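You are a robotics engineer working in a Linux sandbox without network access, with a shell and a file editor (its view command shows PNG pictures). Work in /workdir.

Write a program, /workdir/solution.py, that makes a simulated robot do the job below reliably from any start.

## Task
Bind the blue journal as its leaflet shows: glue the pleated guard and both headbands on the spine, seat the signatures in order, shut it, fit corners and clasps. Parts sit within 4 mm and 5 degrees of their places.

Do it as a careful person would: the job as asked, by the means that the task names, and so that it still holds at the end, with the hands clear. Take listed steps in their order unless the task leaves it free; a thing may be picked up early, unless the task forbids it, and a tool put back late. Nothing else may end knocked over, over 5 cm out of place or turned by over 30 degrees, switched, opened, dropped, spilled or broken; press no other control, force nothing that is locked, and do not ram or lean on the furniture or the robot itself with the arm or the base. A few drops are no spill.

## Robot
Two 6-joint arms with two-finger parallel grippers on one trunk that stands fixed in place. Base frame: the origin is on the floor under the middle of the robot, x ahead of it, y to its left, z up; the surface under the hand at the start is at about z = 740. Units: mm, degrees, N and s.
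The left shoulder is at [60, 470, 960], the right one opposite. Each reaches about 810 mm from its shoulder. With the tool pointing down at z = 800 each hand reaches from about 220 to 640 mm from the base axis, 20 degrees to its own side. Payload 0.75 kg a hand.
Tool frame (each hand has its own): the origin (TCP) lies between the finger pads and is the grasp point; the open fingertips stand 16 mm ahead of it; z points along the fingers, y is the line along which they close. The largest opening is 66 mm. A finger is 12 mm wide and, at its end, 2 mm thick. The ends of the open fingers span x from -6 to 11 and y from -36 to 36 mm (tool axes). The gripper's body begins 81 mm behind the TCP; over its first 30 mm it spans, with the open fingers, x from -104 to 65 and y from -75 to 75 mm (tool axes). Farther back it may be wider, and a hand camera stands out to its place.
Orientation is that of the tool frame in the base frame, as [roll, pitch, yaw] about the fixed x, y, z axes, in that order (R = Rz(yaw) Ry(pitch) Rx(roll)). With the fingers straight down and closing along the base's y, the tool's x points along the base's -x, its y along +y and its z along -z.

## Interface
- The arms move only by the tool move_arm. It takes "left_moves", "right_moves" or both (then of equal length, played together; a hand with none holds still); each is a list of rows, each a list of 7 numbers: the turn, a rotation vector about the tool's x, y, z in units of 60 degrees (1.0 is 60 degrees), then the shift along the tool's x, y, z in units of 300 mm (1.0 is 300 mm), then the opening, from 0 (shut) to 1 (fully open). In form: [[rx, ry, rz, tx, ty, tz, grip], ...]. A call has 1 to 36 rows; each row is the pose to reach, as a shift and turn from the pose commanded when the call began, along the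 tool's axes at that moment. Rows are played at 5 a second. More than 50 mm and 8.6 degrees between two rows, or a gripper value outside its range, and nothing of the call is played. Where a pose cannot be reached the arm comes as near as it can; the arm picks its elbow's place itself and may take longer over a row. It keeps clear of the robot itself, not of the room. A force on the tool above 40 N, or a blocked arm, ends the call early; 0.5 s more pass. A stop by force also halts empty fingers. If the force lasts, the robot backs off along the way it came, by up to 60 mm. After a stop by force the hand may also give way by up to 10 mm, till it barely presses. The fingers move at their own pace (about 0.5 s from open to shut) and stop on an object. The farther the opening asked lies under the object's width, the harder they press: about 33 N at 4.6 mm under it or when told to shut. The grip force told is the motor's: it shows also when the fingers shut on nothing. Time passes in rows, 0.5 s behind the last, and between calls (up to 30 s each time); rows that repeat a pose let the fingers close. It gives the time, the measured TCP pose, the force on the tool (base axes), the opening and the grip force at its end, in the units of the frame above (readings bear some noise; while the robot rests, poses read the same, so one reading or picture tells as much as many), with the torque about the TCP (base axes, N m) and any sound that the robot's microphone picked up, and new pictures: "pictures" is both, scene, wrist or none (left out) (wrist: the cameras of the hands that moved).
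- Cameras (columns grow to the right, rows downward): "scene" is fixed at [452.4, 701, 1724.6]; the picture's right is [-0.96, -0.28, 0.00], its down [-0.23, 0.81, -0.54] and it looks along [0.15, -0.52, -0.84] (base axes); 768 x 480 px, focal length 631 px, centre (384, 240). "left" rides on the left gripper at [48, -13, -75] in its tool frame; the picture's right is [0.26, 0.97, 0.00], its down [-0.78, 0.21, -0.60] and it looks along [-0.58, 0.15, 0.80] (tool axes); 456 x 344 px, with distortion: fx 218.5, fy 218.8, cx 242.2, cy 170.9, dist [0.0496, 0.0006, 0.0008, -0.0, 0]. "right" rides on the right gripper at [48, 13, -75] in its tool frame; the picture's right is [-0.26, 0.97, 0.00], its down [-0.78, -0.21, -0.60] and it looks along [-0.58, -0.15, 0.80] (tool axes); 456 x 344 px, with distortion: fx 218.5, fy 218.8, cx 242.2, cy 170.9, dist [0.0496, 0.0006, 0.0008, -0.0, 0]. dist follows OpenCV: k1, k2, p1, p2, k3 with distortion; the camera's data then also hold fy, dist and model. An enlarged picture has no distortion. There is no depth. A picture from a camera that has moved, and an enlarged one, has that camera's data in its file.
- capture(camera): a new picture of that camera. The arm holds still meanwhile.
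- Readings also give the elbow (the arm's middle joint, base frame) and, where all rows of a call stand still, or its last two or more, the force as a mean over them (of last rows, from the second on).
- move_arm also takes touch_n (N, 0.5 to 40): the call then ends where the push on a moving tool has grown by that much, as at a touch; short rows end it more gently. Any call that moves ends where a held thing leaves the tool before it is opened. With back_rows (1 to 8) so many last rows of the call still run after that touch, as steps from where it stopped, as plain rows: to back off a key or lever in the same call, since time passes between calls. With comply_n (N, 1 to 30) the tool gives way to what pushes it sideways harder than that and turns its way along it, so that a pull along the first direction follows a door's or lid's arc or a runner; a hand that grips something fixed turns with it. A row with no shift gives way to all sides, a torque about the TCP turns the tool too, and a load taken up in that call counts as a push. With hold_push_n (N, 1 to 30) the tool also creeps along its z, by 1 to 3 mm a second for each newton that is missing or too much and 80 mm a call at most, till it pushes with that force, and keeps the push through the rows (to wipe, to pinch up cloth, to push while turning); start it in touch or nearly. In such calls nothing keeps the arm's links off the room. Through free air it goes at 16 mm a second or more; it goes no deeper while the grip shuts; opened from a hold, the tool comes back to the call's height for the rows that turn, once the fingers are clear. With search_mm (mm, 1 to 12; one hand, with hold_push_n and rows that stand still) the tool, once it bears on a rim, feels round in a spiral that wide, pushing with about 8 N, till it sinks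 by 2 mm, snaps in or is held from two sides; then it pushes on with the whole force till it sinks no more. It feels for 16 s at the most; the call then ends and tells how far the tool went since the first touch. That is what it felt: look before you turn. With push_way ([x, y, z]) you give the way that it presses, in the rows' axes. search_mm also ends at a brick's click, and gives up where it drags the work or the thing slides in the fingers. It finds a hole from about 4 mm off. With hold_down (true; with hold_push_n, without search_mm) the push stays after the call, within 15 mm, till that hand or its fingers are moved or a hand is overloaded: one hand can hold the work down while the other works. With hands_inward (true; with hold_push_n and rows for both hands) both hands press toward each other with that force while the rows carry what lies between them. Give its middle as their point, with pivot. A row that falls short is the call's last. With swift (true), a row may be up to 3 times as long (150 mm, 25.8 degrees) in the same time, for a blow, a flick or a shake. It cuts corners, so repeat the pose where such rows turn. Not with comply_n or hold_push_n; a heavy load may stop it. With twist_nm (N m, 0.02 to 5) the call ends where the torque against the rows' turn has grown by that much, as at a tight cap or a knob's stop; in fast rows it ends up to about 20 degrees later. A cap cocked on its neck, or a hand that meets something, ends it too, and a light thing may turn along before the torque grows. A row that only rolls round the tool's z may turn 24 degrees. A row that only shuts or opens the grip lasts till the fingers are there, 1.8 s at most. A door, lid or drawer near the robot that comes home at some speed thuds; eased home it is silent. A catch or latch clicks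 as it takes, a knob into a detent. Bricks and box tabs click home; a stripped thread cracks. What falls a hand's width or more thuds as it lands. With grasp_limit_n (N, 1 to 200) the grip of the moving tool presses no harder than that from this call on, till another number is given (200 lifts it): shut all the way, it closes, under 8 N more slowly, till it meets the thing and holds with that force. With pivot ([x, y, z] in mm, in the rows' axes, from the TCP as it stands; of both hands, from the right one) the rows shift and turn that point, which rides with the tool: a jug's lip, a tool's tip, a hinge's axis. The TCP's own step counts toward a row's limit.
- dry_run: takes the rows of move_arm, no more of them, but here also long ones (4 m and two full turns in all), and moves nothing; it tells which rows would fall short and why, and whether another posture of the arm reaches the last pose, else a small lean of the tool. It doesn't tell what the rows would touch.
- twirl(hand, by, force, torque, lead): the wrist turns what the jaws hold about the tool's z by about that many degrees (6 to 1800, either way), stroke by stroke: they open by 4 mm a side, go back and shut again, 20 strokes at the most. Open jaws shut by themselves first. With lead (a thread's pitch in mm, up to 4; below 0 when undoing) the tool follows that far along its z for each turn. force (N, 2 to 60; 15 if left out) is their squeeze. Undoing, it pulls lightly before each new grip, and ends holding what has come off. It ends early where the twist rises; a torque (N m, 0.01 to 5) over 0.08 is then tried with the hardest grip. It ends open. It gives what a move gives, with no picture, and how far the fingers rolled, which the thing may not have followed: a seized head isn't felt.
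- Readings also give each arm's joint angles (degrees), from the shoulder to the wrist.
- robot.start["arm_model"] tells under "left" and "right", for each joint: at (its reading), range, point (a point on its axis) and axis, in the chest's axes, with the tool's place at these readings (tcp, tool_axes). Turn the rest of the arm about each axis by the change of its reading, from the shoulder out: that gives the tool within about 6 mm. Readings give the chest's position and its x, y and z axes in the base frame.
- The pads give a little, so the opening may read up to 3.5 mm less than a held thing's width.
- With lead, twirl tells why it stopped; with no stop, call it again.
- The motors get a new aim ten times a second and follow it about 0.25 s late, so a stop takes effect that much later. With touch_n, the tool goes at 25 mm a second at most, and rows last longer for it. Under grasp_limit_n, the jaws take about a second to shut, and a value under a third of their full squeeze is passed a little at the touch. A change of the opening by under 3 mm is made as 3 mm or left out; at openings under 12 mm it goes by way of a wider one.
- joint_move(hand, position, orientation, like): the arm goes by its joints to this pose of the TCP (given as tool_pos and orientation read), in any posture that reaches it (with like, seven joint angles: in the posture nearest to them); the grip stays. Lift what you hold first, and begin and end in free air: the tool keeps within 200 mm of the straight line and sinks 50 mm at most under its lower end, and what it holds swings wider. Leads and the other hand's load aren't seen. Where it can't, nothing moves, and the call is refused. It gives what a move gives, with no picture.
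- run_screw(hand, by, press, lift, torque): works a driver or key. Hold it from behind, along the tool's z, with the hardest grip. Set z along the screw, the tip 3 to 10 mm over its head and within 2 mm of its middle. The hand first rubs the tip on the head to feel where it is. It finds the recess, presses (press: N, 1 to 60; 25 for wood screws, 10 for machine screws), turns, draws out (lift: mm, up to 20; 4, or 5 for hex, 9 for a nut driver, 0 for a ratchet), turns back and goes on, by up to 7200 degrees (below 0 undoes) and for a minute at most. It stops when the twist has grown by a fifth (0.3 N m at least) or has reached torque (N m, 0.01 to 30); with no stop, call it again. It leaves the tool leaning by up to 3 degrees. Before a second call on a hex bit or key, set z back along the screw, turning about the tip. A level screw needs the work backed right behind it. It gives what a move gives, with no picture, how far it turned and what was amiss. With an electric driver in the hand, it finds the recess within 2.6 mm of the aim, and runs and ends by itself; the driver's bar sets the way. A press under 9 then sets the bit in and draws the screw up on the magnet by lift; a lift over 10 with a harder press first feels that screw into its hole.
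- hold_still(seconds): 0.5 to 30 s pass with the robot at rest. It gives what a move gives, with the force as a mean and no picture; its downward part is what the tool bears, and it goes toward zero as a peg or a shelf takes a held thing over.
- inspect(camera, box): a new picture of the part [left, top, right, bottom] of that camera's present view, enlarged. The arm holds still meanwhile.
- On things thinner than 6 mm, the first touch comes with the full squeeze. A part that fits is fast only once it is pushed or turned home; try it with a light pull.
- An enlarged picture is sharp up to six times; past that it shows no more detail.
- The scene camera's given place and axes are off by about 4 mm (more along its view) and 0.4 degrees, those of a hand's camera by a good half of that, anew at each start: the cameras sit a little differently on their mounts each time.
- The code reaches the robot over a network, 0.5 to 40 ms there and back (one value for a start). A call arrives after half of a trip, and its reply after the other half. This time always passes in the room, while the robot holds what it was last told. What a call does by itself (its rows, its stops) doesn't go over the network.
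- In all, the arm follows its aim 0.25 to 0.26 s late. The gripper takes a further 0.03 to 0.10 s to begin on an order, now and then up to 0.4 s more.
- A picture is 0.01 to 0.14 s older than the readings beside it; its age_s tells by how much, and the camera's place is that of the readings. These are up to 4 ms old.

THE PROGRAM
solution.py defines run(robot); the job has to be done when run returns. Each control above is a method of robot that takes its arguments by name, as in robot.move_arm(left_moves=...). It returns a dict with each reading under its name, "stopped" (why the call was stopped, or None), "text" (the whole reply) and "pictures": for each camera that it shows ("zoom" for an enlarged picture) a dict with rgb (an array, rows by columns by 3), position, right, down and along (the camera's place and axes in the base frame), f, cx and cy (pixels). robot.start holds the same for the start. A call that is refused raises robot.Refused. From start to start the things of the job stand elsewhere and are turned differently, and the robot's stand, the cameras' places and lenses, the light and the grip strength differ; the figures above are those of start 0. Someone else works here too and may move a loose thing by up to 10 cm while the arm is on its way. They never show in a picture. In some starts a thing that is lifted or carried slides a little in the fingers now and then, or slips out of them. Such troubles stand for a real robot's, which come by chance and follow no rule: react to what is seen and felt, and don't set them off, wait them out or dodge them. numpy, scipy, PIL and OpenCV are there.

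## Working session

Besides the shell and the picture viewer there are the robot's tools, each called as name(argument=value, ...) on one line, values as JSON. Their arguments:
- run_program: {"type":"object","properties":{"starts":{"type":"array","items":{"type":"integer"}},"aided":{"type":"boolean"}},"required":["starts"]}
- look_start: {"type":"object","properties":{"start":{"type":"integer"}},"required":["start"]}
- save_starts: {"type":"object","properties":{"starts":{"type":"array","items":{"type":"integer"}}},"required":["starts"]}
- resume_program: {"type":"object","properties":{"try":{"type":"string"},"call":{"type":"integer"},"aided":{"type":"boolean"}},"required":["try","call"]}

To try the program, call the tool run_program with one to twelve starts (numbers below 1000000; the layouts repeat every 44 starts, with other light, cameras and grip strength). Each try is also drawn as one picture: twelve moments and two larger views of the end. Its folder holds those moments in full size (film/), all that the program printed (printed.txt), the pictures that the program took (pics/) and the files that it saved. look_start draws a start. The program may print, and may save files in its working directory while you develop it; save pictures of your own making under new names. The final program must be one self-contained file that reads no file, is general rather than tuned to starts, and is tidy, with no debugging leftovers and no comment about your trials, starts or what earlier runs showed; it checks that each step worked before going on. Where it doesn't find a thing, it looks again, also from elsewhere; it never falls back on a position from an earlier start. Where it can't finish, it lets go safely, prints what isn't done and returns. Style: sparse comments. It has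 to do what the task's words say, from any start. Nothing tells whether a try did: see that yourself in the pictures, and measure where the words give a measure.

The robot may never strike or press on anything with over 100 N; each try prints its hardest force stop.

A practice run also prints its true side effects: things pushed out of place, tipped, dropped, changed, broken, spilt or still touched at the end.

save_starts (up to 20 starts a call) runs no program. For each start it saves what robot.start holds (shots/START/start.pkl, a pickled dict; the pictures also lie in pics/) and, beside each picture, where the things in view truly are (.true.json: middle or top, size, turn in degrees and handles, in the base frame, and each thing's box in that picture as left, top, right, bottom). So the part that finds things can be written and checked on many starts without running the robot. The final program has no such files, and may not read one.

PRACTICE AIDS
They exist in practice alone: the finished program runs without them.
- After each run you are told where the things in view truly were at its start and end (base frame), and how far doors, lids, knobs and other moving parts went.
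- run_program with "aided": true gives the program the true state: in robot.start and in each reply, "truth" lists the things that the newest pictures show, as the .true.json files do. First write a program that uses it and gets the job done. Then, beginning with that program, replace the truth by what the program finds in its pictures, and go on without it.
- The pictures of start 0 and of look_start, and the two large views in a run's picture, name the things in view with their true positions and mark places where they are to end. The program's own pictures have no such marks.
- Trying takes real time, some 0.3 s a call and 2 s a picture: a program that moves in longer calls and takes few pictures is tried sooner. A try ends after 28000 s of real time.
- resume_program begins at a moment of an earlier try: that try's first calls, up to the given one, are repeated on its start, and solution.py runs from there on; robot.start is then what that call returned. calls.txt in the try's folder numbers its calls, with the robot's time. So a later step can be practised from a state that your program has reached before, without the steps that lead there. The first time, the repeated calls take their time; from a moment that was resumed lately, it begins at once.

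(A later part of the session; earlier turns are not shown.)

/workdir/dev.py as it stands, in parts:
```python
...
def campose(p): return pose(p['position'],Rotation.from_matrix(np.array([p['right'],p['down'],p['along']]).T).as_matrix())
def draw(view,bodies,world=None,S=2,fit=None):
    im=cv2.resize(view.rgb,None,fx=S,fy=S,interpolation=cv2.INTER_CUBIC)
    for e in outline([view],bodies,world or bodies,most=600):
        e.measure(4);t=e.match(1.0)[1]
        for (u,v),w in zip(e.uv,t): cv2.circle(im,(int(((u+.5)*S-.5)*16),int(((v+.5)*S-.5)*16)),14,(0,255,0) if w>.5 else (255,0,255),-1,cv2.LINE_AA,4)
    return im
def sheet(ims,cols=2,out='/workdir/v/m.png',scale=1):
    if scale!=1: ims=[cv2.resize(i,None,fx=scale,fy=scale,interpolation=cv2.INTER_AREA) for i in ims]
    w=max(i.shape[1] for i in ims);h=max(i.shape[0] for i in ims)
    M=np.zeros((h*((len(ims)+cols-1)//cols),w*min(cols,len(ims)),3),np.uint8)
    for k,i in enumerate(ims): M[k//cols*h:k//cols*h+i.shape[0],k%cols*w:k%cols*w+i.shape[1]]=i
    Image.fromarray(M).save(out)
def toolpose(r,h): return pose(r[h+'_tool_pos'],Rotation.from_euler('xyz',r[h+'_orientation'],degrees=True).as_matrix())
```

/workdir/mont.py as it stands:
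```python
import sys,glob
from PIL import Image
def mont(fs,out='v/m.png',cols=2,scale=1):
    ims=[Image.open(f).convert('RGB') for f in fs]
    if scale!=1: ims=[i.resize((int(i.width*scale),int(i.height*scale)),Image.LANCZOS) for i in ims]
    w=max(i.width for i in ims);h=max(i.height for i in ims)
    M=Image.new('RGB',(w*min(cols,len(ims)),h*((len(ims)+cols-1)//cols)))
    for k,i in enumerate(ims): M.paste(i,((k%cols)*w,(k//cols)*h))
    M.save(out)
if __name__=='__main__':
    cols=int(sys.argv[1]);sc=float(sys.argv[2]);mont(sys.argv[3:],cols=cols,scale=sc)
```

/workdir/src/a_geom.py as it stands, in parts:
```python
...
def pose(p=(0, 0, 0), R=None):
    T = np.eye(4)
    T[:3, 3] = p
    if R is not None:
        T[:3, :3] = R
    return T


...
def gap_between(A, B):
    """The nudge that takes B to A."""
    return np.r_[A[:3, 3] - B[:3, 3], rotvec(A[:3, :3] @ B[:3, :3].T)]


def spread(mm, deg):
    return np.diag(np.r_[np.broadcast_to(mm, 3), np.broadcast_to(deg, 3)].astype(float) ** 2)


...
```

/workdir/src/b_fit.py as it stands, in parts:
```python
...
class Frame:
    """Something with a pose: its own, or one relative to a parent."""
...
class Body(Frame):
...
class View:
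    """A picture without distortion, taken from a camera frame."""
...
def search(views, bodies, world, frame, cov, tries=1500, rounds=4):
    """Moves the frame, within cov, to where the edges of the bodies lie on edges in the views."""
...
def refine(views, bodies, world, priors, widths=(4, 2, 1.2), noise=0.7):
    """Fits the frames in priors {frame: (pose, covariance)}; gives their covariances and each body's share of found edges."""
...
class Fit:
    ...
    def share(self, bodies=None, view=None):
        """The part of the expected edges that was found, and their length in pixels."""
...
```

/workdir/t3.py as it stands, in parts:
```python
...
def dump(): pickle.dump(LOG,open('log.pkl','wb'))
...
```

run_program(starts=[0,2], aided=true)

```text
start 0: the program ran to its end; ended at 183 s after 190 calls; force stops 0; side effects: none; picture: runs/006_start0/film.png
truly, at the start (base frame, mm): pleated guard middle [556.0, -114.0, 757.0], turned -103.0 degrees; striped headband middle [451.0, -246.0, 756.0], turned 173.0 degrees; striped headband middle [504.0, -296.0, 756.0], turned 102.0 degrees; red tabbed signature middle [492.0, 339.0, 800.0], turned -90.0 degrees; yellow tabbed signature middle [492.0, 263.0, 800.0], turned -90.0 degrees; green tabbed signature middle [492.0, 415.0, 800.0], turned -90.0 degrees; blue tabbed signature middle [492.0, 301.0, 800.0], turned -90.0 degrees; purple tabbed signature middle [492.0, 377.0, 800.0], turned -90.0 degrees; brass corner middle [441.0, -220.0, 776.0], turned -90.0 degrees; brass corner middle [373.0, -220.0, 776.0], turned 90.0 degrees; brass corner middle [441.0, -280.0, 776.0], turned -90.0 degrees; brass corner middle [373.0, -280.0, 776.0], turned 90.0 degrees; brass clasp middle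 [407.0, -135.0, 760.0], turned -86.0 degrees; brass clasp middle [357.0, -135.0, 760.0], turned -95.0 degrees; case back board middle [502.0, -14.0, 772.0], turned to -0.0 degrees (shut 90.0, open 0.0); blue journal case middle [502.0, 65.0, 772.0], turned -90.0 degrees
truly, at the end (base frame, mm): pleated guard middle [556.0, -114.0, 757.0], turned -103.0 degrees; striped headband middle [451.0, -246.0, 756.0], turned 173.0 degrees; striped headband middle [504.0, -296.0, 756.0], turned 102.0 degrees; red tabbed signature middle [492.0, 339.0, 800.0], turned -90.0 degrees; yellow tabbed signature middle [492.0, 263.0, 800.0], turned -90.0 degrees; green tabbed signature middle [492.0, 415.0, 800.0], turned -90.0 degrees; blue tabbed signature middle [492.0, 301.0, 800.0], turned -90.0 degrees; purple tabbed signature middle [492.0, 377.0, 800.0], turned -90.0 degrees; brass corner middle [441.0, -220.0, 776.0], turned -90.0 degrees; brass corner middle [373.0, -220.0, 776.0], turned 90.0 degrees; brass corner middle [441.0, -280.0, 776.0], turned -90.0 degrees; brass corner middle [373.0, -280.0, 776.0], turned 90.0 degrees; brass clasp middle [407.0, -135.0, 760.0], turned -86.0 degrees; brass clasp middle [357.0, -135.0, 760.0], turned -95.0 degrees; nozzle glue bottle middle [567.0, -270.0, 813.0], turned -90.0 degrees; case front board middle [502.0, 144.0, 772.0], turned to -0.0 degrees (shut 90.0, open 0.0)
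truly, parts that move: case back board turns from 90 (shut) to 0 (open) degrees: -0 at the start, -0 to -0 on the way, -0 at the end; case front board turns from 90 (shut) to 0 (open) degrees: -0 at the start, -0 to -0 on the way, -0 at the end
[502.  65. 774.]
jm t 1.6 cmd [ 300.  380. 1020.] err [ 0.4 -0.8 -3.8] [ 0.5  0.9 -0. ] F [ 4.3 -1.6  2.1] q [ 2.08e+01 -1.79e+01  0.00e+00  1.17e+02 -1.00e-01  8.19e+01  2.08e+01] gap 66.0
jm t 3.2 cmd [ 300. -380. 1020.] err [ 0.1  1.  -3.6] [-0.3  0.9 -0.1] F [3.8 1.4 1.5] q [ 20.8 -18.    0.  117.1   0.   81.9  20.8] gap 66.0

start 2: the program ran to its end; ended at 186 s after 190 calls; force stops 0; side effects: none; picture: runs/006_start2/film.png
truly, at the start (base frame, mm): pleated guard middle [336.0, -61.0, 757.0], turned -177.0 degrees; striped headband middle [630.0, -282.0, 754.0], turned 166.0 degrees; striped headband middle [510.0, -234.0, 756.0], turned 59.0 degrees; red tabbed signature middle [492.0, 289.0, 800.0], turned -90.0 degrees; yellow tabbed signature middle [492.0, 213.0, 800.0], turned -90.0 degrees; green tabbed signature middle [492.0, 365.0, 800.0], turned -90.0 degrees; blue tabbed signature middle [492.0, 251.0, 800.0], turned -90.0 degrees; purple tabbed signature middle [492.0, 327.0, 800.0], turned -90.0 degrees; brass corner middle [441.0, -270.0, 776.0], turned -90.0 degrees; brass corner middle [373.0, -270.0, 776.0], turned 90.0 degrees; brass corner middle [441.0, -330.0, 776.0], turned -90.0 degrees; brass corner middle [373.0, -330.0, 776.0], turned 90.0 degrees; brass clasp middle [407.0, -185.0, 760.0], turned -86.0 degrees; brass clasp middle [357.0, -185.0, 760.0], turned -95.0 degrees; case back board middle [502.0, -64.0, 772.0], turned to -0.0 degrees (shut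 90.0, open 0.0); blue journal case middle [502.0, 15.0, 772.0], turned -90.0 degrees
truly, at the end (base frame, mm): pleated guard middle [336.0, -61.0, 757.0], turned -177.0 degrees; striped headband middle [630.0, -282.0, 754.0], turned 166.0 degrees; striped headband middle [510.0, -234.0, 756.0], turned 59.0 degrees; red tabbed signature middle [492.0, 289.0, 800.0], turned -90.0 degrees; yellow tabbed signature middle [492.0, 213.0, 800.0], turned -90.0 degrees; green tabbed signature middle [492.0, 365.0, 800.0], turned -90.0 degrees; blue tabbed signature middle [492.0, 251.0, 800.0], turned -90.0 degrees; purple tabbed signature middle [492.0, 327.0, 800.0], turned -90.0 degrees; brass corner middle [441.0, -270.0, 776.0], turned -90.0 degrees; brass corner middle [373.0, -270.0, 776.0], turned 90.0 degrees; brass corner middle [441.0, -330.0, 776.0], turned -90.0 degrees; brass corner middle [373.0, -330.0, 776.0], turned 90.0 degrees; brass clasp middle [407.0, -185.0, 760.0], turned -86.0 degrees; brass clasp middle [357.0, -185.0, 760.0], turned -95.0 degrees; case front board middle [502.0, 94.0, 772.0], turned to -0.0 degrees (shut 90.0, open 0.0)
truly, parts that move: case back board turns from 90 (shut) to 0 (open) degrees: -0 at the start, -0 to -0 on the way, -0 at the end; case front board turns from 90 (shut) to 0 (open) degrees: -0 at the start, -0 to -0 on the way, -0 at the end
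[502.  15. 774.]
jm t 1.6 cmd [ 300.  380. 1020.] err [ 0.4 -1.1 -3.8] [0.2 0.9 0.1] F [ 4.4 -1.7  1.7] q [ 2.070e+01 -1.800e+01  0.000e+00  1.171e+02  1.000e-01  8.180e+01
  2.070e+01] gap 65.9
jm t 3.2 cmd [ 300. -380. 1020.] err [-0.1  0.5 -3.7] [-0.4  1.   0. ] F [3.7 1.6 1.7] q [ 20.6 -18.    0.  117.2   0.   81.9  20.5] gap 65.9
```

```bash
ls /workdir/runs
```

```text
001_start0
002_start0
004_start0
005_start0
006_start0
006_start2
```

```bash
cd /workdir; cat > src/d_kin.py <<'E'


# ---------------------------------------------------------------- arm kinematics

UPPER, CRANK, FORE, REACH = 305.94, 11.31, 300.0, 199.7
SIDE = {'left': 1, 'right': -1}


def shoulder(side):
    return np.array([60.0, 470.0 * side, 960.0])


def forward(side, q):
    """The tool's pose, and its nudge per degree of each of the six joints."""
    s = shoulder(side)
    waist = rot(-side * q[0] * Z)
    elbow = s + waist @ rot((q[1] + CRANK) * Y)[:, 2] * UPPER
    fore = waist @ rot((q[1] + q[2]) * Y)
    wrist = elbow + fore[:, 2] * FORE
    rolled = fore @ rot(-side * q[3] * Z)
    R = rolled @ rot(q[4] * Y) @ rot(-side * q[5] * Z)
    p = wrist + R[:, 2] * REACH
    axes = np.array([-side * Z, waist[:, 1], waist[:, 1], -side * fore[:, 2], rolled[:, 1], -side * R[:, 2]])
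    arms = np.radians(p - np.array([s, s, elbow, wrist, wrist, wrist]))
    return pose(p, R), np.c_[np.cross(axes, arms), axes].T


def stretch(side, T):
    return np.linalg.norm(T[:3, 3] - T[:3, 2] * REACH - shoulder(side))


def inverse(side, T):
    d = T[:3, 3] - T[:3, 2] * REACH - shoulder(side)
    r = min(np.linalg.norm(d), UPPER + FORE - 0.01)
    around, fall = np.degrees([np.arctan2(d[1], d[0]), np.arccos(d[2] / np.linalg.norm(d))])
    a, b = np.degrees(np.arccos([(UPPER ** 2 + r * r - FORE ** 2) / (2 * UPPER * r),
                                 (FORE ** 2 + r * r - UPPER ** 2) / (2 * FORE * r)]))
    M = (rot(around * Z) @ rot((fall + b) * Y)).T @ T[:3, :3]
    roll, bend, spin = np.degrees([np.arctan2(M[1, 2], M[0, 2]), np.arccos(np.clip(M[2, 2], -1, 1)),
                                   np.arctan2(M[2, 1], -M[2, 0])])
    return np.array([-side * around, fall - a - CRANK, a + b + CRANK, -side * roll, bend, -side * spin])
E
cat > t7.py <<'E'
exec(open('dev.py').read())
def caseW(c):
    sp=Body('spine',SPINE,pose(c));return [sp,Body('f',FRONT,sp.T@pose([0,23,0]),sp),Body('b',BACK,sp.T@pose([0,-23,0],rot(180*Z)),sp)]
out={}
for run in sys.argv[1:]:
  L=pickle.load(open(f'runs/{run}/log.pkl','rb'));c,s0=pickle.load(open(f'runs/{run}/start.pkl','rb'));W=caseW(c)
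  for h in SIDE:
    rows=[];dq=np.zeros(6)
    for name,key,r,p in L:
        if key!=h: continue
        T0=toolpose(r,h);q=inverse(SIDE[h],T0)
        mount=inv(T0)@campose(p)
        best=None
        for k in range(2):
            tool=Frame(forward(SIDE[h],q+dq)[0]);cam=Frame(None,tool);cam.local=mount;v=View(p,cam)
            search([v],W,W,tool,spread(8,2+2*k),tries=3000);search([v],W,W,tool,spread(3,1))
            f=refine([v],W,W,{tool:(T0,spread(20,10))})
            if best is None or f.share()[0]>best[0]: best=(f.share()[0],tool.T,f.cov[tool],f.share()[1])
            if best[0]>.65:break
        e=inverse(SIDE[h],best[1])-q
        if best[0]>.55: dq=e;rows.append((name,q,best[1],best[2],mount,r))
        print(run,name,round(best[0],2),int(best[3]),q.round(0),e,gap_between(best[1],T0).round(1))
    out[run,h]=rows
pickle.dump(out,open('cal.pkl','wb'))
E
python3 t7.py 006_start0 006_start2 > o.txt; head -72 o.txt | cut -c12-
```

```text
l1 0.56 3552 [ 48.   5. 114. -26.  45.  22.] [-3.79 -0.08 -0.37  7.81  0.57 -2.38] [ 2.5 11.7 -4.1 -3.7  4.8  5.5]
l2 0.74 3820 [  31.   25.   79.   -3.   49. -109.] [-2.84 -0.31  0.48  7.44  0.08 -1.12] [ 2.2  8.4 -0.1 -5.7  3.5  3.7]
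l3 0.59 3298 [ 58.   7. 103. -30.  74. -51.] [-2.8  -0.55  0.99  6.3  -0.47 -0.35] [ -6.9   8.5 -10.3  -3.2   5.1   4.5]
l3_1 0.58 3268 [ 58.   6. 104. -30.  74. -50.] [-2.85 -0.54  0.97  6.33 -0.32 -0.58] [ -7.2   9.1 -10.2  -3.    5.2   4.5]
l3_4 0.58 3270 [ 59.   6. 104. -30.  75. -52.] [-2.8  -0.49  0.83  6.35 -0.18 -0.33] [-7.2  8.5 -9.9 -3.   5.2  4.6]
l4 0.82 3693 [32. 15. 86.  3. 69. -4.] [-3.5   0.35 -0.72  7.33  1.09 -1.7 ] [ 3.3  3.1  3.2 -5.7  4.   3.1]
l5 0.88 3049 [  35.   19.   86.    3.   61. -104.] [-2.72 -0.53  0.51  6.94  0.32 -0.78] [-0.3  3.   3.5 -5.3  3.8  3.7]
l6 0.86 2745 [ 32.   3. 102.   9.  75.  -9.] [-3.72  0.33 -0.37  7.18  0.98 -1.97] [ 2.2 -1.3  4.9 -5.8  4.   3.4]
l6_1 0.87 2700 [ 32.   2. 102.   9.  76. -10.] [-4.01  0.48 -0.36  7.43  0.93 -2.23] [ 2.9 -1.   4.3 -6.   4.1  3.4]
l6_4 0.84 2689 [ 33.   1. 104.   8.  74.  -7.] [-3.58  0.45 -0.51  6.85  0.93 -1.92] [ 2.4 -1.9  4.2 -5.5  3.8  3.3]
l7 0.85 3081 [ 54.  26.  74. -17.  56.  86.] [-3.31 -1.11  1.32  7.32 -0.23 -1.56] [ 4.5 13.5 -2.4 -3.8  5.4  3.2]
l8 0.82 3411 [ 56.  26.  75. -10.  58.  41.] [-3.15 -0.58  0.43  7.16  0.41 -1.38] [ 4.9  9.2  0.1 -3.5  5.5  3.2]
l9 0.68 2815 [ 62.   2. 112. -36.  61.  29.] [-3.51 -0.62  0.4   6.82 -0.07 -1.46] [-1.6 13.1 -8.4 -2.6  5.5  4.9]
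l9_1 0.68 2797 [ 63.   2. 112. -37.  62.  29.] [-3.66 -0.72  0.49  6.77 -0.13 -1.44] [-1.  14.2 -8.4 -2.6  5.5  5.1]
l9_4 0.66 2880 [ 61.   2. 112. -37.  60.  27.] [-3.61 -0.74  0.69  6.88 -0.36 -1.5 ] [-1.4 14.2 -9.2 -2.8  5.5  4.9]
l10 0.84 3552 [ 39.   6. 117.   6.  30. -32.] [-3.62  0.14 -0.96  8.06  1.91 -2.65] [ 9.1  8.2  4.  -4.1  4.1  5.4]
l11 0.78 3222 [53. 13. 89.  8. 48. 73.] [-3.82 -0.46  0.16  8.41  1.26 -2.65] [ 8.6  9.1  5.6 -4.   5.8  2.9]
l12 0.86 3465 [ 50.  23.  84. -20.  64. -54.] [-2.71 -0.41  0.41  6.64  0.23 -0.53] [-1.9  7.3 -4.6 -3.9  4.9  4.2]
l12_1 0.88 3336 [ 50.  22.  82. -20.  66. -54.] [-2.78 -0.58  0.76  6.54 -0.08 -0.47] [-1.8  8.  -5.  -4.   4.8  4. ]
l12_4 0.89 3381 [ 49.  21.  84. -20.  64. -54.] [-2.45 -0.22  0.2   6.57  0.51 -0.56] [-3.1  5.8 -5.2 -3.7  5.   3.8]
l13 0.87 3180 [ 36.  14. 103.  20.  47. -59.] [-3.01 -0.   -0.67  6.88  1.51 -0.91] [ 7.8  2.4  9.2 -4.8  3.9  4.7]
l14 0.64 3700 [ 46.  14.  99. -17.  56.  14.] [-3.31 -0.09 -0.26  7.07  0.6  -1.45] [ 0.9  7.7 -2.7 -4.1  4.7  4.8]
l15 0.89 3019 [ 35.  -3. 112.  -2.  43. -95.] [-2.97 -0.38  0.29  7.24  0.39 -1.15] [ 0.4  5.1  0.6 -5.1  3.7  4.2]
l15_1 0.89 3060 [ 36.  -3. 111.  -4.  43. -92.] [-3.05 -0.33  0.04  7.32  0.8  -1.3 ] [ 0.3  5.6  0.7 -5.   4.   4.2]
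l15_4 0.89 2986 [ 35.  -4. 112.  -2.  43. -95.] [-2.96 -0.34  0.25  6.95  0.39 -1.01] [ 1.   5.4  0.7 -5.   3.6  4.2]
l16 0.82 3489 [ 69.  44.  56. -37.  85.  68.] [-3.15 -0.96  0.91  6.83  0.27 -0.86] [ 4.4 14.8 -8.4 -2.   6.5  3.7]
l17 0.86 3288 [ 59.  28.  81. -31.  81.  -9.] [-2.98 -0.25  0.25  6.53  0.19 -0.66] [-2.4 10.2 -8.9 -2.9  5.5  4.6]
l18 0.9 2862 [ 18.  33.  58.  24.  96. -74.] [-2.89  0.67 -1.4   7.    1.66 -0.7 ] [ 4.6  2.3 12.8 -6.7  2.5  1.5]
l18_1 0.9 2937 [ 18.  31.  63.  25.  92. -76.] [-2.8   1.02 -2.11  7.02  2.14 -0.65] [ 6.2  0.8 14.  -6.7  2.5  1.7]
l18_4 0.9 2838 [ 19.  34.  56.  24.  95. -72.] [-2.91  0.77 -1.59  7.07  1.84 -0.72] [ 4.6  2.7 13.  -6.7  2.6  1.4]
l19 0.78 3613 [37. 44. 51. 13. 97. -2.] [-3.03  0.4  -0.82  6.9   1.24 -1.01] [ 4.2  2.2  8.  -5.5  4.5  2.3]
l20 0.74 3921 [ 54.  34.  73. -23.  83. -38.] [-2.75 -0.28  0.4   6.5   0.16 -0.5 ] [-3.3  7.  -6.6 -3.4  5.3  4.2]
l21 0.91 2742 [  34.   26.   87.   22.   52. -100.] [-2.57 -0.3  -0.32  6.45  1.2  -0.32] [ 6.5  2.6 10.7 -4.9  3.6  4.4]
l21_1 0.91 2820 [ 34.  27.  86.  21.  54. -99.] [-2.41 -0.31 -0.1   6.73  0.95 -0.35] [ 4.7  0.9 10.  -5.1  3.7  4.3]
l21_4 0.91 2877 [ 35.  27.  88.  22.  52. -99.] [-2.61 -0.35 -0.2   6.81  1.   -0.46] [ 6.7  2.1 10.8 -5.1  3.6  4.6]
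l22 0.9 2739 [ 43.  -6. 115.  -1.  50. -96.] [-3.53 -0.8   0.32  7.68  0.89 -2.07] [-1.1  4.9  3.1 -4.7  4.6  3.9]
r1 0.85 2602 [ 35.  19. 100.   5.  34. -79.] [-0.09 -0.95  1.7   0.75 -1.79 -3.26] [-2.6 -1.6  0.9 -0.1 -1.5  2.3]
r2 0.89 2884 [ 62.  16.  90. -23.  50. -63.] [-0.28 -1.26  1.81  0.91 -1.96 -3.03] [-2.6 -1.9  1.1  0.3 -0.4  2.8]
r3 0.84 3118 [ 56.  22.  76. -27.  67. -75.] [-0.05 -1.77  3.23  0.17 -2.91 -1.8 ] [-3.8 -2.2 -1.8  0.3 -0.3  2.8]
r3_1 0.84 3133 [ 56.  23.  76. -29.  67. -75.] [-0.05 -1.52  2.59  0.29 -2.46 -2.04] [-3.3 -1.2 -0.7  0.1 -0.2  2.8]
r3_4 0.83 3145 [ 55.  23.  75. -26.  68. -75.] [ 0.03 -1.64  2.96  0.13 -2.68 -1.72] [-3.8 -1.5 -1.4  0.2 -0.3  2.7]
r4 0.78 3318 [47. 41. 49. 26. 89.  8.] [ 0.18 -0.76  1.01  0.31 -1.22 -2.7 ] [-1.5  2.3  2.4  1.7 -1.2  2.1]
r5 0.85 3030 [ 55.  39.  43. -13. 105. -32.] [ 0.14 -2.15  3.93  0.59 -3.06 -2.14] [-3.1  0.2 -1.4  1.1  0.2  2.9]
r6 0.76 3417 [ 38.  45.  46.  -3.  74. -77.] [-0.15 -1.97  3.92  0.7  -3.15 -2.86] [-2.4 -0.7 -0.6  0.6 -0.9  2.7]
r6_1 0.76 3456 [ 38.  47.  44.  -4.  76. -77.] [-0.31 -2.55  4.72  0.55 -3.43 -2.85] [-2.  -3.2  1.1  0.6 -1.   2.6]
r6_4 0.74 3432 [ 37.  47.  42.  -2.  76. -77.] [-0.1  -2.57  4.85  0.3  -3.67 -2.77] [-2.3 -1.7  0.8  0.4 -1.3  2.7]
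r7 0.82 2388 [ 55.   0. 107. -29.  57. -11.] [ 1.74 -1.28  1.34 -1.02  0.02 -0.05] [-10.3   2.1   2.3  -0.6  -0.8   2.1]
r8 0.82 3277 [ 43.  25.  83.   6.  61. -50.] [ 0.34 -1.07  1.86 -0.01 -2.03 -2.31] [-3.1  0.7  0.3  0.6 -1.4  2.4]
r9 0.88 3037 [ 46.  29.  60.   5.  76. -24.] [-0.01 -1.5   2.61  0.64 -2.38 -2.98] [-2.6 -0.1  0.6  1.  -1.2  2.6]
r9_1 0.89 3120 [ 47.  30.  59.   6.  77. -23.] [ 0.09 -1.3   2.22  0.37 -2.11 -2.73] [-2.2  0.5  0.9  0.8 -1.2  2.5]
r9_4 0.89 3150 [ 48.  28.  63.   4.  74. -24.] [ 0.02 -1.1   2.17  0.33 -2.09 -2.64] [-1.7 -0.2 -0.8  0.6 -1.1  2.4]
r10 0.85 3106 [  42.   14.  105.    8.   33. -106.] [-0.02 -0.71  1.42  0.83 -1.69 -3.18] [-2.  -1.   0.2  0.2 -1.5  2.1]
r11 0.73 3360 [ 63.  38.  61. -22.  73.  50.] [-0.09  0.37 -1.19  1.04  0.24 -3.34] [-0.5  4.1  1.8 -0.3  0.7  2.8]
r12 0.84 3309 [ 51.  38.  50. -14.  74. -59.] [-0.04 -1.4   2.46  0.53 -2.05 -2.4 ] [-2.3  0.   0.7  0.2 -0.4  2.7]
r12_1 0.84 3283 [ 51.  38.  50. -14.  74. -59.] [-0.24 -1.4   2.41  0.52 -2.05 -2.42] [-0.7 -1.3  1.   0.2 -0.5  2.5]
r12_4 0.85 3436 [ 51.  38.  53. -14.  73. -60.] [ 0.01 -1.25  2.09  0.72 -1.93 -2.57] [-2.8  1.2  1.   0.3 -0.3  2.8]
r13 0.86 2863 [ 33.  13.  92.  20.  50. -27.] [ 0.03 -0.78  1.27  0.3  -1.51 -3.08] [-0.9 -0.8  0.8 -0.1 -2.1  2.1]
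r14 0.79 3240 [ 51.  16.  87.  10.  64. -37.] [ 0.25 -0.95  1.4   0.36 -1.63 -2.48] [-2.9  0.8  1.1  1.  -1.2  2.3]
r15 0.8 3892 [45. 40. 66. 28. 67. -5.] [ 0.23 -0.78  1.19  0.43 -1.46 -2.76] [-1.5  2.   2.   1.3 -1.6  1.9]
r15_1 0.8 3868 [45. 40. 63. 27. 69. -4.] [ 0.26 -0.79  1.15  0.39 -1.34 -2.7 ] [-1.9  2.1  2.3  1.2 -1.6  2. ]
r15_4 0.79 3930 [44. 40. 64. 29. 67. -4.] [ 0.   -0.95  1.54  0.59 -1.55 -2.95] [-0.6  0.3  2.1  1.3 -1.6  1.7]
r16 0.73 3174 [ 56.  20.  90. -16.  53.  11.] [-0.23 -0.51  0.79  1.21 -1.52 -3.44] [-1.3  1.8  0.4  0.5 -0.1  2.9]
r17 0.81 2871 [ 46.  22.  80. -19.  62. -49.] [ 0.   -1.17  2.1   0.33 -2.12 -2.4 ] [-3.2 -0.2 -0.7  0.1 -0.5  2.8]
r18 0.76 2506 [ 47.  10. 111.  22.  40. -19.] [ 0.16 -0.22  0.63  0.77 -1.36 -3.28] [-0.3  1.7 -0.   0.6 -1.7  2.3]
r18_1 0.77 2500 [ 45.   9. 111.  21.  41. -19.] [ 0.36 -0.28  0.72  0.85 -1.32 -3.22] [-2.1  2.5 -0.1  0.6 -1.6  2.4]
r18_4 0.76 2490 [ 46.  10. 112.  24.  39. -21.] [ 0.39 -0.46  0.66  0.29 -1.28 -2.55] [-1.3  1.7  1.2  0.5 -1.8  2.1]
r19 0.81 2989 [ 47.  10. 106.   8.  32. -23.] [-0.49 -0.21  0.23  2.2  -0.27 -4.59] [ 0.3 -0.2  1.3  0.1 -0.8  2.3]
r20 0.84 2955 [ 49.  26.  66. -15.  68. -84.] [-0.18 -1.83  3.34  0.5  -2.98 -2.31] [-3.  -2.1 -0.9  0.4 -0.7  2.7]
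r21 0.81 3388 [ 57.  16.  99. -26.  39.  43.] [ 0.03 -0.29  0.02  1.13 -0.63 -3.37] [-1.9  3.   2.3 -0.3 -0.4  2.6]
r21_1 0.81 3361 [ 57.  16. 100. -25.  38.  41.] [ 0.07 -0.34  0.17  1.38 -0.39 -3.59] [-3.1  2.   1.3 -0.5 -0.1  2.6]
r21_4 0.8 3334 [ 58.  15. 101. -26.  38.  42.] [ 0.06 -0.35  0.11  0.87 -0.67 -3.09] [-1.9  2.7  2.5 -0.3 -0.5  2.5]
r22 0.74 3289 [ 66.  34.  74. -33.  65.  72.] [ 0.14 -0.1  -0.16  0.63 -0.49 -2.9 ] [-2.1  3.6  1.  -0.6  0.4  2.7]
```

```bash
cd /workdir
cat > t8.py <<'E'
exec(open('dev.py').read())
from scipy.optimize import least_squares
D=pickle.load(open('cal.pkl','rb'))
def grav(side,q):
    T,J=forward(side,q);s=shoulder(side)
    out=np.zeros(6)
    waist=rot(-side*q[0]*Z);elbow=s+waist@rot((q[1]+CRANK)*Y)[:,2]*UPPER;wrist=T[:3,3]-T[:3,2]*REACH
    ms=[(0.8,s+(elbow-s)*.7,1),(0.8,elbow+(wrist-elbow)*.5,2),(0.8,wrist+T[:3,2]*85-T[:3,0]*10,5)]
    org=[s,s,elbow,wrist,wrist,wrist]
    for m,p,upto in ms:
        for j in range(upto+1): out[j]+=np.cross(p-org[j],[0,0,-9.81*m])@J[3:,j]/1000
    return out
for (run,h),rows in D.items():
    side=SIDE[h]
    G=np.array([grav(side,r[1]) for r in rows])
    for label,use in (('off',[0]),('off+mount',[0,1]),('+sag',[0,1,2]),('+base',[0,1,2,3]),('+scale',[0,1,2,3,4]),('base nosag',[0,1,3])):
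        def res(x,raw=False):
            P=np.zeros((5,6));P[use]=x.reshape(-1,6);out=[]
            for (name,q,T,cov,mount,r),g in zip(rows,G):
                M=forward(side,q+P[0]+P[2]*g+P[4]*(q-[45,20,85,0,60,0])/100)[0]@pose(P[1,:3],rot(P[1,3:]))
                M=pose(P[3,:3]+[450,0,800],rot(P[3,3:]))@pose([-450,0,-800])@M
                d=gap_between(T,M)
                out.append(d if raw else np.linalg.solve(np.linalg.cholesky(cov+spread(.5,.1)),d))
            if raw: return np.array(out)
            return np.r_[np.concatenate(out),(P/np.array([[5]*6,[3,3,3,.3,.3,.3],[1]*6,[5,5,5,2,2,2],[2]*6])).ravel()]
        s=least_squares(res,np.zeros(6*len(use)),loss='soft_l1')
        print(run,h,label,len(rows),'rms',res(s.x,True).std(0))
        if label in('+sag','+base'): print(s.x.reshape(-1,6))
E
python3 t8.py
```

```text
006_start0 left off 36 rms [1.92 1.77 1.37 0.18 0.26 0.16]
006_start0 left off+mount 36 rms [1.51 1.   0.99 0.16 0.29 0.15]
006_start0 left +sag 36 rms [1.49 1.01 0.95 0.14 0.29 0.14]
[[-2.8  -0.87  0.62  6.66  0.73 -0.75]
 [-1.94  1.55  1.42  0.12  0.05  0.  ]
 [-0.    0.03 -0.08 -0.07 -0.05 -0.89]]
006_start0 left +base 36 rms [0.61 0.77 0.63 0.15 0.13 0.12]
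[[-2.71  0.16  0.19  6.73  0.77 -0.23]
 [-3.26  0.62  0.66  0.04  0.31  0.  ]
 [ 0.    0.   -0.11 -0.23 -0.01 -0.06]
 [-0.97  2.23  4.03 -0.51 -0.26 -0.56]]
006_start0 left +scale 36 rms [0.62 0.75 0.64 0.14 0.13 0.12]
006_start0 left base nosag 36 rms [0.6  0.77 0.63 0.14 0.13 0.12]
006_start0 right off 36 rms [1.55 2.17 1.18 0.24 0.3  0.18]
006_start0 right off+mount 36 rms [1.58 1.09 1.19 0.22 0.34 0.19]
006_start0 right +sag 36 rms [1.56 1.15 1.15 0.22 0.31 0.18]
[[ 0.03 -0.93  1.14  0.35 -1.01 -2.68]
 [ 0.44  2.25  0.94  0.05 -0.11 -0.01]
 [-0.    0.04 -0.13  0.6   0.33 -0.21]]
006_start0 right +base 36 rms [1.54 0.83 1.   0.18 0.26 0.17]
[[ 0.16 -0.03 -0.1   0.1  -1.07 -2.81]
 [-0.45  2.03  1.44  0.22  0.03 -0.01]
 [-0.   -0.03  0.    0.31  0.56 -0.42]
 [-3.3  -3.86 -1.34  0.13  0.63 -0.22]]
006_start0 right +scale 36 rms [1.53 0.84 0.99 0.16 0.26 0.17]
006_start0 right base nosag 36 rms [1.52 0.85 1.03 0.17 0.27 0.18]
006_start2 left off 33 rms [1.87 2.21 2.62 0.26 0.49 0.33]
006_start2 left off+mount 33 rms [1.76 1.   2.45 0.25 0.43 0.32]
006_start2 left +sag 33 rms [1.77 1.01 2.45 0.24 0.43 0.32]
[[ 0.62  0.82 -0.08 -1.95  1.22  2.79]
 [ 1.83 -2.13  0.68 -0.    0.19 -0.01]
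 [ 0.   -0.03 -0.3   0.08  0.11 -0.23]]
006_start2 left +base 33 rms [1.7  0.91 2.24 0.2  0.42 0.31]
[[ 0.69 -0.28 -0.32 -2.1   1.22  2.81]
 [ 2.08 -2.79  0.57 -0.18  0.21 -0.01]
 [ 0.   -0.   -0.11 -0.03 -0.04 -0.3 ]
 [ 0.51 -0.76 -5.44  0.13  0.71  0.  ]]
006_start2 left +scale 33 rms [1.71 0.88 2.27 0.2  0.42 0.31]
006_start2 left base nosag 33 rms [1.69 0.91 2.23 0.21 0.42 0.31]
006_start2 right off 36 rms [3.88 2.13 1.93 0.43 0.76 0.23]
006_start2 right off+mount 36 rms [3.41 1.82 1.89 0.43 0.7  0.24]
006_start2 right +sag 36 rms [3.39 1.71 1.86 0.39 0.7  0.26]
[[ 0.5  -0.07  0.81 -0.78 -1.15 -2.74]
 [ 1.68 -2.33 -3.77  0.28  0.07 -0.01]
 [-0.    0.02 -0.14 -0.31 -0.27  0.94]]
006_start2 right +base 36 rms [3.21 1.74 1.94 0.38 0.69 0.25]
[[ 0.48  0.93  0.22 -0.74 -1.19 -2.91]
 [ 0.57 -2.84 -3.83  0.2   0.26 -0.01]
 [-0.   -0.01 -0.1  -0.35 -0.17  2.13]
 [-1.12 -1.11  4.28  0.3  -0.5  -0.15]]
006_start2 right +scale 36 rms [3.29 1.73 1.95 0.35 0.64 0.28]
006_start2 right base nosag 36 rms [3.24 1.74 1.94 0.39 0.71 0.24]
```

```bash
cd /workdir; cat > t9.py <<'E'
exec(open('t8.py').read().split('for (run,h)')[0])
for (run,h),rows in D.items():
    side=SIDE[h];use=[0,1,3]
    def res(x,raw=False):
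        P=np.zeros((5,6));P[use]=x.reshape(-1,6);out=[]
        for (name,q,T,cov,mount,r) in rows:
            M=forward(side,q+P[0])[0]@pose(P[1,:3],rot(P[1,3:]))
            M=pose(P[3,:3]+[450,0,800],rot(P[3,3:]))@pose([-450,0,-800])@M
            d=gap_between(T,M)
            out.append(np.r_[d,np.linalg.solve(forward(side,q)[1],d)] if raw else np.linalg.solve(np.linalg.cholesky(cov+spread(.5,.1)),d))
        if raw: return np.array(out)
        return np.r_[np.concatenate(out),(P/np.array([[5]*6,[3,3,3,.3,.3,.3],[1]*6,[5,5,5,2,2,2],[2]*6])).ravel()]
    s=least_squares(res,np.zeros(18),loss='cauchy')
    R=res(s.x,True)
    print(run,h,'median',np.median(abs(R),0));print(s.x.reshape(-1,6))
    if h=='right' and run[-1]=='2':
        for r,d in zip(rows,R): print(r[0],r[1].round(0),d.round(1))
E
python3 t9.py
```

```text
006_start0 left median [0.25 0.46 0.37 0.1  0.1  0.07 0.08 0.07 0.15 0.1  0.16 0.13]
[[-2.73  0.38 -0.15  6.71  0.74 -0.24]
 [-3.29  0.6   1.06  0.04  0.33  0.  ]
 [-0.57  1.66  7.06 -0.69 -0.44 -0.56]]
006_start0 right median [0.5  0.63 0.58 0.1  0.13 0.09 0.12 0.21 0.4  0.2  0.34 0.29]
[[ 0.17 -0.76  0.15  0.1  -0.88 -2.78]
 [-0.19  2.16 -0.01  0.24 -0.02 -0.01]
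 [-2.58 -2.95 -6.31 -0.07  0.76 -0.21]]
006_start2 left median [0.25 0.31 0.27 0.07 0.1  0.05 0.05 0.14 0.28 0.1  0.24 0.14]
[[ 0.7  -0.16 -0.74 -2.12  1.2   2.83]
 [ 2.04 -2.85  0.74 -0.17  0.22 -0.01]
 [ 0.6  -0.87 -4.12  0.04  0.64  0.01]]
006_start2 right median [0.98 0.61 1.   0.17 0.24 0.05 0.16 0.27 0.45 0.27 0.53 0.36]
[[ 0.49  0.89  0.06 -0.75 -1.39 -2.96]
 [ 0.57 -2.95 -2.39  0.21  0.22 -0.01]
 [-1.07 -0.95  7.42  0.35 -0.64 -0.24]]
r1 [55. 35. 66. -2. 53. 31.] [-0.1  0.6 -0.8 -0.1 -0.1 -0.   0.1  0.1 -0.1 -0.3 -0.   0.2]
r2 [ 49.  27.  78. -10.  56. -43.] [ 0.2  0.2  0.2  0.   0.   0.  -0.   0.  -0.1  0.   0.  -0.1]
r3 [ 45.   5. 107.  28.  52. -12.] [ 4.5 -2.5 -0.7  0.8  0.9  0.5 -1.4  0.6 -0.3  1.9  0.9 -2.5]
r3_1 [ 45.   5. 107.  28.  51. -10.] [ 4.7 -3.4 -1.4  0.8  0.9  0.5 -1.6  0.5 -0.   2.2  0.7 -3. ]
r3_4 [ 44.   5. 108.  29.  52. -13.] [ 4.  -2.6 -1.6  0.8  0.7  0.4 -1.3  0.5 -0.   1.9  0.6 -2.5]
r4 [ 32.  27.  78.   2.  51. -98.] [ 0.1 -0.2 -0.3  0.  -0.   0.  -0.   0.   0.1  0.  -0.1 -0.1]
r5 [30. 25. 82. 33. 78. 20.] [ 0.  -0.9 -1.2  0.2 -0.2 -0.  -0.1 -0.2  0.5  0.2 -0.5 -0.5]
r6 [ 40.  -4. 118.  22.  44.  27.] [ 3.9 -2.2 -1.   0.5  0.6  0.4 -1.3  0.5 -0.3  1.9  0.7 -2.6]
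r6_1 [ 38.  -4. 119.  23.  46.  25.] [ 4.  -1.5 -1.6  0.4  0.5  0.4 -1.1  0.7 -0.4  1.5  0.5 -2.2]
r6_4 [ 41.  -4. 119.  21.  43.  28.] [ 6.4 -2.6 -2.1  0.8  1.1  0.6 -2.   1.1 -0.6  3.1  0.9 -4.1]
r7 [ 38.  32.  56.  10.  91. -85.] [-0.7 -1.1 -1.1  0.2 -0.1 -0.  -0.1 -0.6  1.2  0.1 -0.9 -0.2]
r8 [ 41.  36.  53.  21. 100. -17.] [-0.6 -0.6 -1.4  0.2 -0.3  0.   0.  -0.5  1.1 -0.1 -0.9 -0.4]
r9 [ 74.  44.  54. -34. 101.  42.] [ 0.3  0.2  1.   0.   0.2 -0.3 -0.1  0.2 -0.6  0.2  0.5 -0.2]
r9_1 [ 74.  44.  54. -33. 101.  40.] [-1.1 -0.1  0.3 -0.1 -0.   0.   0.1 -0.   0.1 -0.1  0.1  0.1]
r9_4 [ 73.  45.  52. -34. 103.  40.] [-1.6  0.  -0.7 -0.1 -0.1  0.   0.2 -0.   0.3 -0.1 -0.   0.3]
r10 [ 61.  50.  43. -24.  84.  79.] [-0.2 -0.1 -0.5 -0.2 -0.2  0.   0.1  0.   0.1 -0.2 -0.   0.1]
r11 [ 21.  36.  57.  28.  95. -68.] [-0.2  0.2  0.7 -0.2 -0.1  0.   0.1 -0.  -0.1 -0.2  0.1  0.2]
r12 [ 57.  40.  54. -26.  82.  -2.] [ 0.   0.  -0.3 -0.  -0.2  0.   0.1 -0.1  0.2 -0.2 -0.2  0.1]
r12_1 [ 57.  42.  50. -26.  85.  -3.] [-0.1  0.2 -0.4 -0.1 -0.2  0.   0.1 -0.1  0.3 -0.3 -0.2  0.2]
r12_4 [ 57.  42.  51. -27.  85.  -3.] [-0.6  0.6 -0.3 -0.  -0.2 -0.   0.2 -0.   0.1 -0.2 -0.1  0.3]
r13 [51. 30. 64. 23. 74. 34.] [ 0.5  0.7  0.6 -0.2  0.1 -0.   0.   0.3 -0.7 -0.1  0.5  0.3]
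r14 [ 54.  57.  17.   0. 114. -20.] [ 0.4  0.4 -0.4 -0.1 -0.1 -0.   0.   1.  -1.9 -0.1  0.9  0. ]
r15 [ 65.  19.  75. -18.  68.  45.] [-1.4  0.9 -0.1 -0.2 -0.3 -0.1  0.3  0.1 -0.1 -0.5  0.2  0.5]
r15_1 [ 64.  19.  75. -19.  69.  45.] [-0.1  0.5  0.7 -0.1 -0.1 -0.1  0.1  0.1 -0.3 -0.1  0.3  0.2]
r15_4 [ 64.  16.  78. -18.  66.  47.] [ 3.4 -0.1  2.6  0.   0.8  0.  -0.7  0.4 -1.3  1.2  1.  -1.3]
r16 [ 57.   0. 103.  21.  44.  40.] [ 7.2 -5.2  6.2  0.7  1.8  0.5 -2.5 -0.1 -1.   3.9  2.5 -3.7]
r17 [51. 15. 82. 19. 55. 72.] [-6.2  1.3 -2.3 -0.  -1.  -0.7  1.2 -1.   1.9 -1.5 -2.1  1.6]
r18 [ 53.  51.  15.  12. 113.  62.] [  2.7   0.8   5.1  -0.1   0.6   0.   -0.3  15.7 -32.2   2.   16.6   3.6]
r18_1 [ 53.  51.  18.  12. 111.  61.] [  1.8   0.1   2.1  -0.2   0.5   0.   -0.3   5.4 -11.    0.8   6.    1.2]
r18_4 [ 53.  46.  27.  10. 105.  59.] [ 1.2  0.2  3.  -0.2  0.4  0.  -0.2  2.1 -4.5  0.4  2.8  0.4]
r19 [ 52.  -4. 118.  37.  19.  66.] [ 12.7  -7.3   3.4   1.5   2.8   0.6  -4.2   0.4  -1.1  12.4   4.3 -12. ]
r20 [ 62.  -2. 115.   8.  39.   8.] [-0.9 -1.1 -1.3  0.1 -0.2  0.3  0.  -0.2  0.6  0.1 -0.5 -0.4]
r21 [ 61.  17.  81. -15.  64.  49.] [ 0.1 -0.4  0.3 -0.  -0.  -0.  -0.  -0.1  0.  -0.   0.  -0. ]
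r21_1 [ 61.  17.  83. -15.  63.  49.] [ 7.  -1.2  3.9  0.2  1.8  0.2 -1.6  0.6 -2.1  2.7  1.6 -2.9]
r21_4 [ 60.  17.  84. -15.  60.  50.] [ 2.  -0.5  1.6  0.   0.6  0.1 -0.5  0.2 -0.7  0.9  0.6 -1. ]
r22 [ 57.  22.  70.  -4.  53. 107.] [-0.1  1.4  0.8 -0.3 -0.  -0.1  0.2  0.4 -0.9 -0.4  0.8  0.3]
```

```bash
cd /workdir; cat > t10.py <<'E'
exec(open('t8.py').read().split('D=pickle')[0]);exec('def grav'+open('t8.py').read().split('def grav')[1].split('for (run,h)')[0])
for run in ('006_start0','006_start2'):
  M=pickle.load(open(f'runs/{run}/moves.pkl','rb'))
  for h in SIDE:
    side=SIDE[h];E=[];TAU=[];DQ=[];G=[];prev=None;tags=[];QR=[]
    for hh,tag,cp,cR,r in M:
        if hh!=h: continue
        qc=inverse(side,pose(cp,cR));q=inverse(side,toolpose(r,h));qr=np.delete(r[h+'_joint angles'],2)
        J=forward(side,q)[1]
        tau=np.degrees(J[:3].T@r[h+'_force'])/1000+J[3:].T@r[h+'_moment']
        if prev is not None: E.append(qc-q);TAU.append(tau);DQ.append(q-prev);G.append(grav(side,q));tags.append(tag);QR.append(qr-q)
        prev=q
    E,TAU,DQ,G=map(np.array,(E,TAU,DQ,G))
    print(run,h,'q read - ik',np.mean(QR,0),np.std(QR,0))
    for j in range(6):
        k=np.polyfit(E[:,j],TAU[:,j],1);mv=abs(DQ[:,j])>.3
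        A=np.c_[np.sign(DQ[:,j]),np.ones(len(E)),G[:,j]][mv];c=np.linalg.lstsq(A,E[mv,j],rcond=None)[0]
        print('  j',j,'Nm/deg',k,'resid',np.std(TAU[:,j]-np.polyval(k,E[:,j])).round(2),'band,bias,grav',c,'resid',np.std(E[mv,j]-A@c).round(2),'G',G[:,j].mean().round(1),G[:,j].std().round(1))
E
python3 t10.py
```

```text
006_start0 left q read - ik [ 0.    0.09 -0.12 -0.01  0.05 -0.04] [0.03 0.04 0.06 0.06 0.06 0.07]
  j 0 Nm/deg [-0.55  0.12] resid 0.56 band,bias,grav [0.15 0.03 0.  ] resid 0.13 G 0.0 0.0
  j 1 Nm/deg [0.24 0.49] resid 0.51 band,bias,grav [ 0.6  -0.09 -0.12] resid 0.39 G 6.3 1.4
  j 2 Nm/deg [-3.5  -1.78] resid 0.69 band,bias,grav [ 0.43  0.65 -0.34] resid 0.26 G 3.5 0.1
  j 3 Nm/deg [-0.08  0.02] resid 0.14 band,bias,grav [ 0.18  0.03 -0.57] resid 0.2 G 0.0 0.2
  j 4 Nm/deg [ 1.22 -0.05] resid 1.14 band,bias,grav [ 0.2  -0.02 -0.02] resid 0.22 G 0.1 0.1
  j 5 Nm/deg [-0. -0.] resid 0.03 band,bias,grav [ 0.17 -0.04 -4.28] resid 0.22 G -0.0 0.0
006_start0 right q read - ik [ 0.01  0.09 -0.12 -0.02  0.05 -0.05] [0.03 0.05 0.07 0.08 0.07 0.08]
  j 0 Nm/deg [0.12 0.02] resid 0.52 band,bias,grav [0.13 0.01 0.  ] resid 0.08 G 0.0 0.0
  j 1 Nm/deg [0.32 0.62] resid 0.61 band,bias,grav [ 0.74  0.03 -0.16] resid 0.36 G 7.6 1.2
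  j 2 Nm/deg [-3.2 -1.3] resid 1.04 band,bias,grav [ 0.34  1.6  -0.55] resid 0.35 G 3.6 0.1
  j 3 Nm/deg [-0.03  0.  ] resid 0.13 band,bias,grav [ 0.19  0.01 -0.96] resid 0.24 G 0.0 0.2
  j 4 Nm/deg [1.28 0.06] resid 1.39 band,bias,grav [ 0.17 -0.13  0.17] resid 0.24 G 0.2 0.1
  j 5 Nm/deg [ 0.04 -0.01] resid 0.03 band,bias,grav [ 0.19  0.03 -4.45] resid 0.2 G -0.0 0.0
006_start2 left q read - ik [ 0.    0.09 -0.12 -0.03  0.04 -0.02] [0.04 0.05 0.07 0.06 0.08 0.06]
  j 0 Nm/deg [0.43 0.01] resid 0.46 band,bias,grav [0.06 0.01 0.  ] resid 0.11 G 0.0 0.0
  j 1 Nm/deg [0.23 0.47] resid 0.5 band,bias,grav [ 0.46 -1.53  0.11] resid 0.58 G 7.0 1.2
  j 2 Nm/deg [-2.85 -1.68] resid 0.98 band,bias,grav [ 0.37  1.53 -0.64] resid 0.42 G 3.5 0.1
  j 3 Nm/deg [-0.13 -0.02] resid 0.14 band,bias,grav [ 0.18  0.02 -0.47] resid 0.2 G -0.1 0.2
  j 4 Nm/deg [ 1.56 -0.03] resid 1.19 band,bias,grav [ 0.14  0.07 -0.25] resid 0.28 G 0.1 0.1
  j 5 Nm/deg [-0. -0.] resid 0.03 band,bias,grav [ 0.22  0.   -1.56] resid 0.19 G -0.0 0.0
006_start2 right q read - ik [-0.    0.13 -0.2   0.02  0.1  -0.05] [0.04 0.14 0.27 0.06 0.15 0.07]
  j 0 Nm/deg [-0.   -0.13] resid 0.5 band,bias,grav [ 0.36 -0.89  0.  ] resid 6.88 G 0.0 0.0
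  j 1 Nm/deg [-0.    0.29] resid 0.57 band,bias,grav [ 2.11 32.45 -4.34] resid 8.7 G 7.2 1.6
  j 2 Nm/deg [0.01 0.07] resid 1.75 band,bias,grav [ -1.5  186.28 -50.81] resid 19.31 G 3.6 0.2
  j 3 Nm/deg [0.   0.06] resid 0.15 band,bias,grav [ 3.95 -5.72 14.29] resid 14.67 G 0.1 0.2
  j 4 Nm/deg [-0.    0.08] resid 1.28 band,bias,grav [ 1.35 -9.82 50.86] resid 17.61 G 0.1 0.1
  j 5 Nm/deg [0.   0.01] resid 0.03 band,bias,grav [   1.84  -32.18 -287.71] resid 41.2 G 0.0 0.0
```

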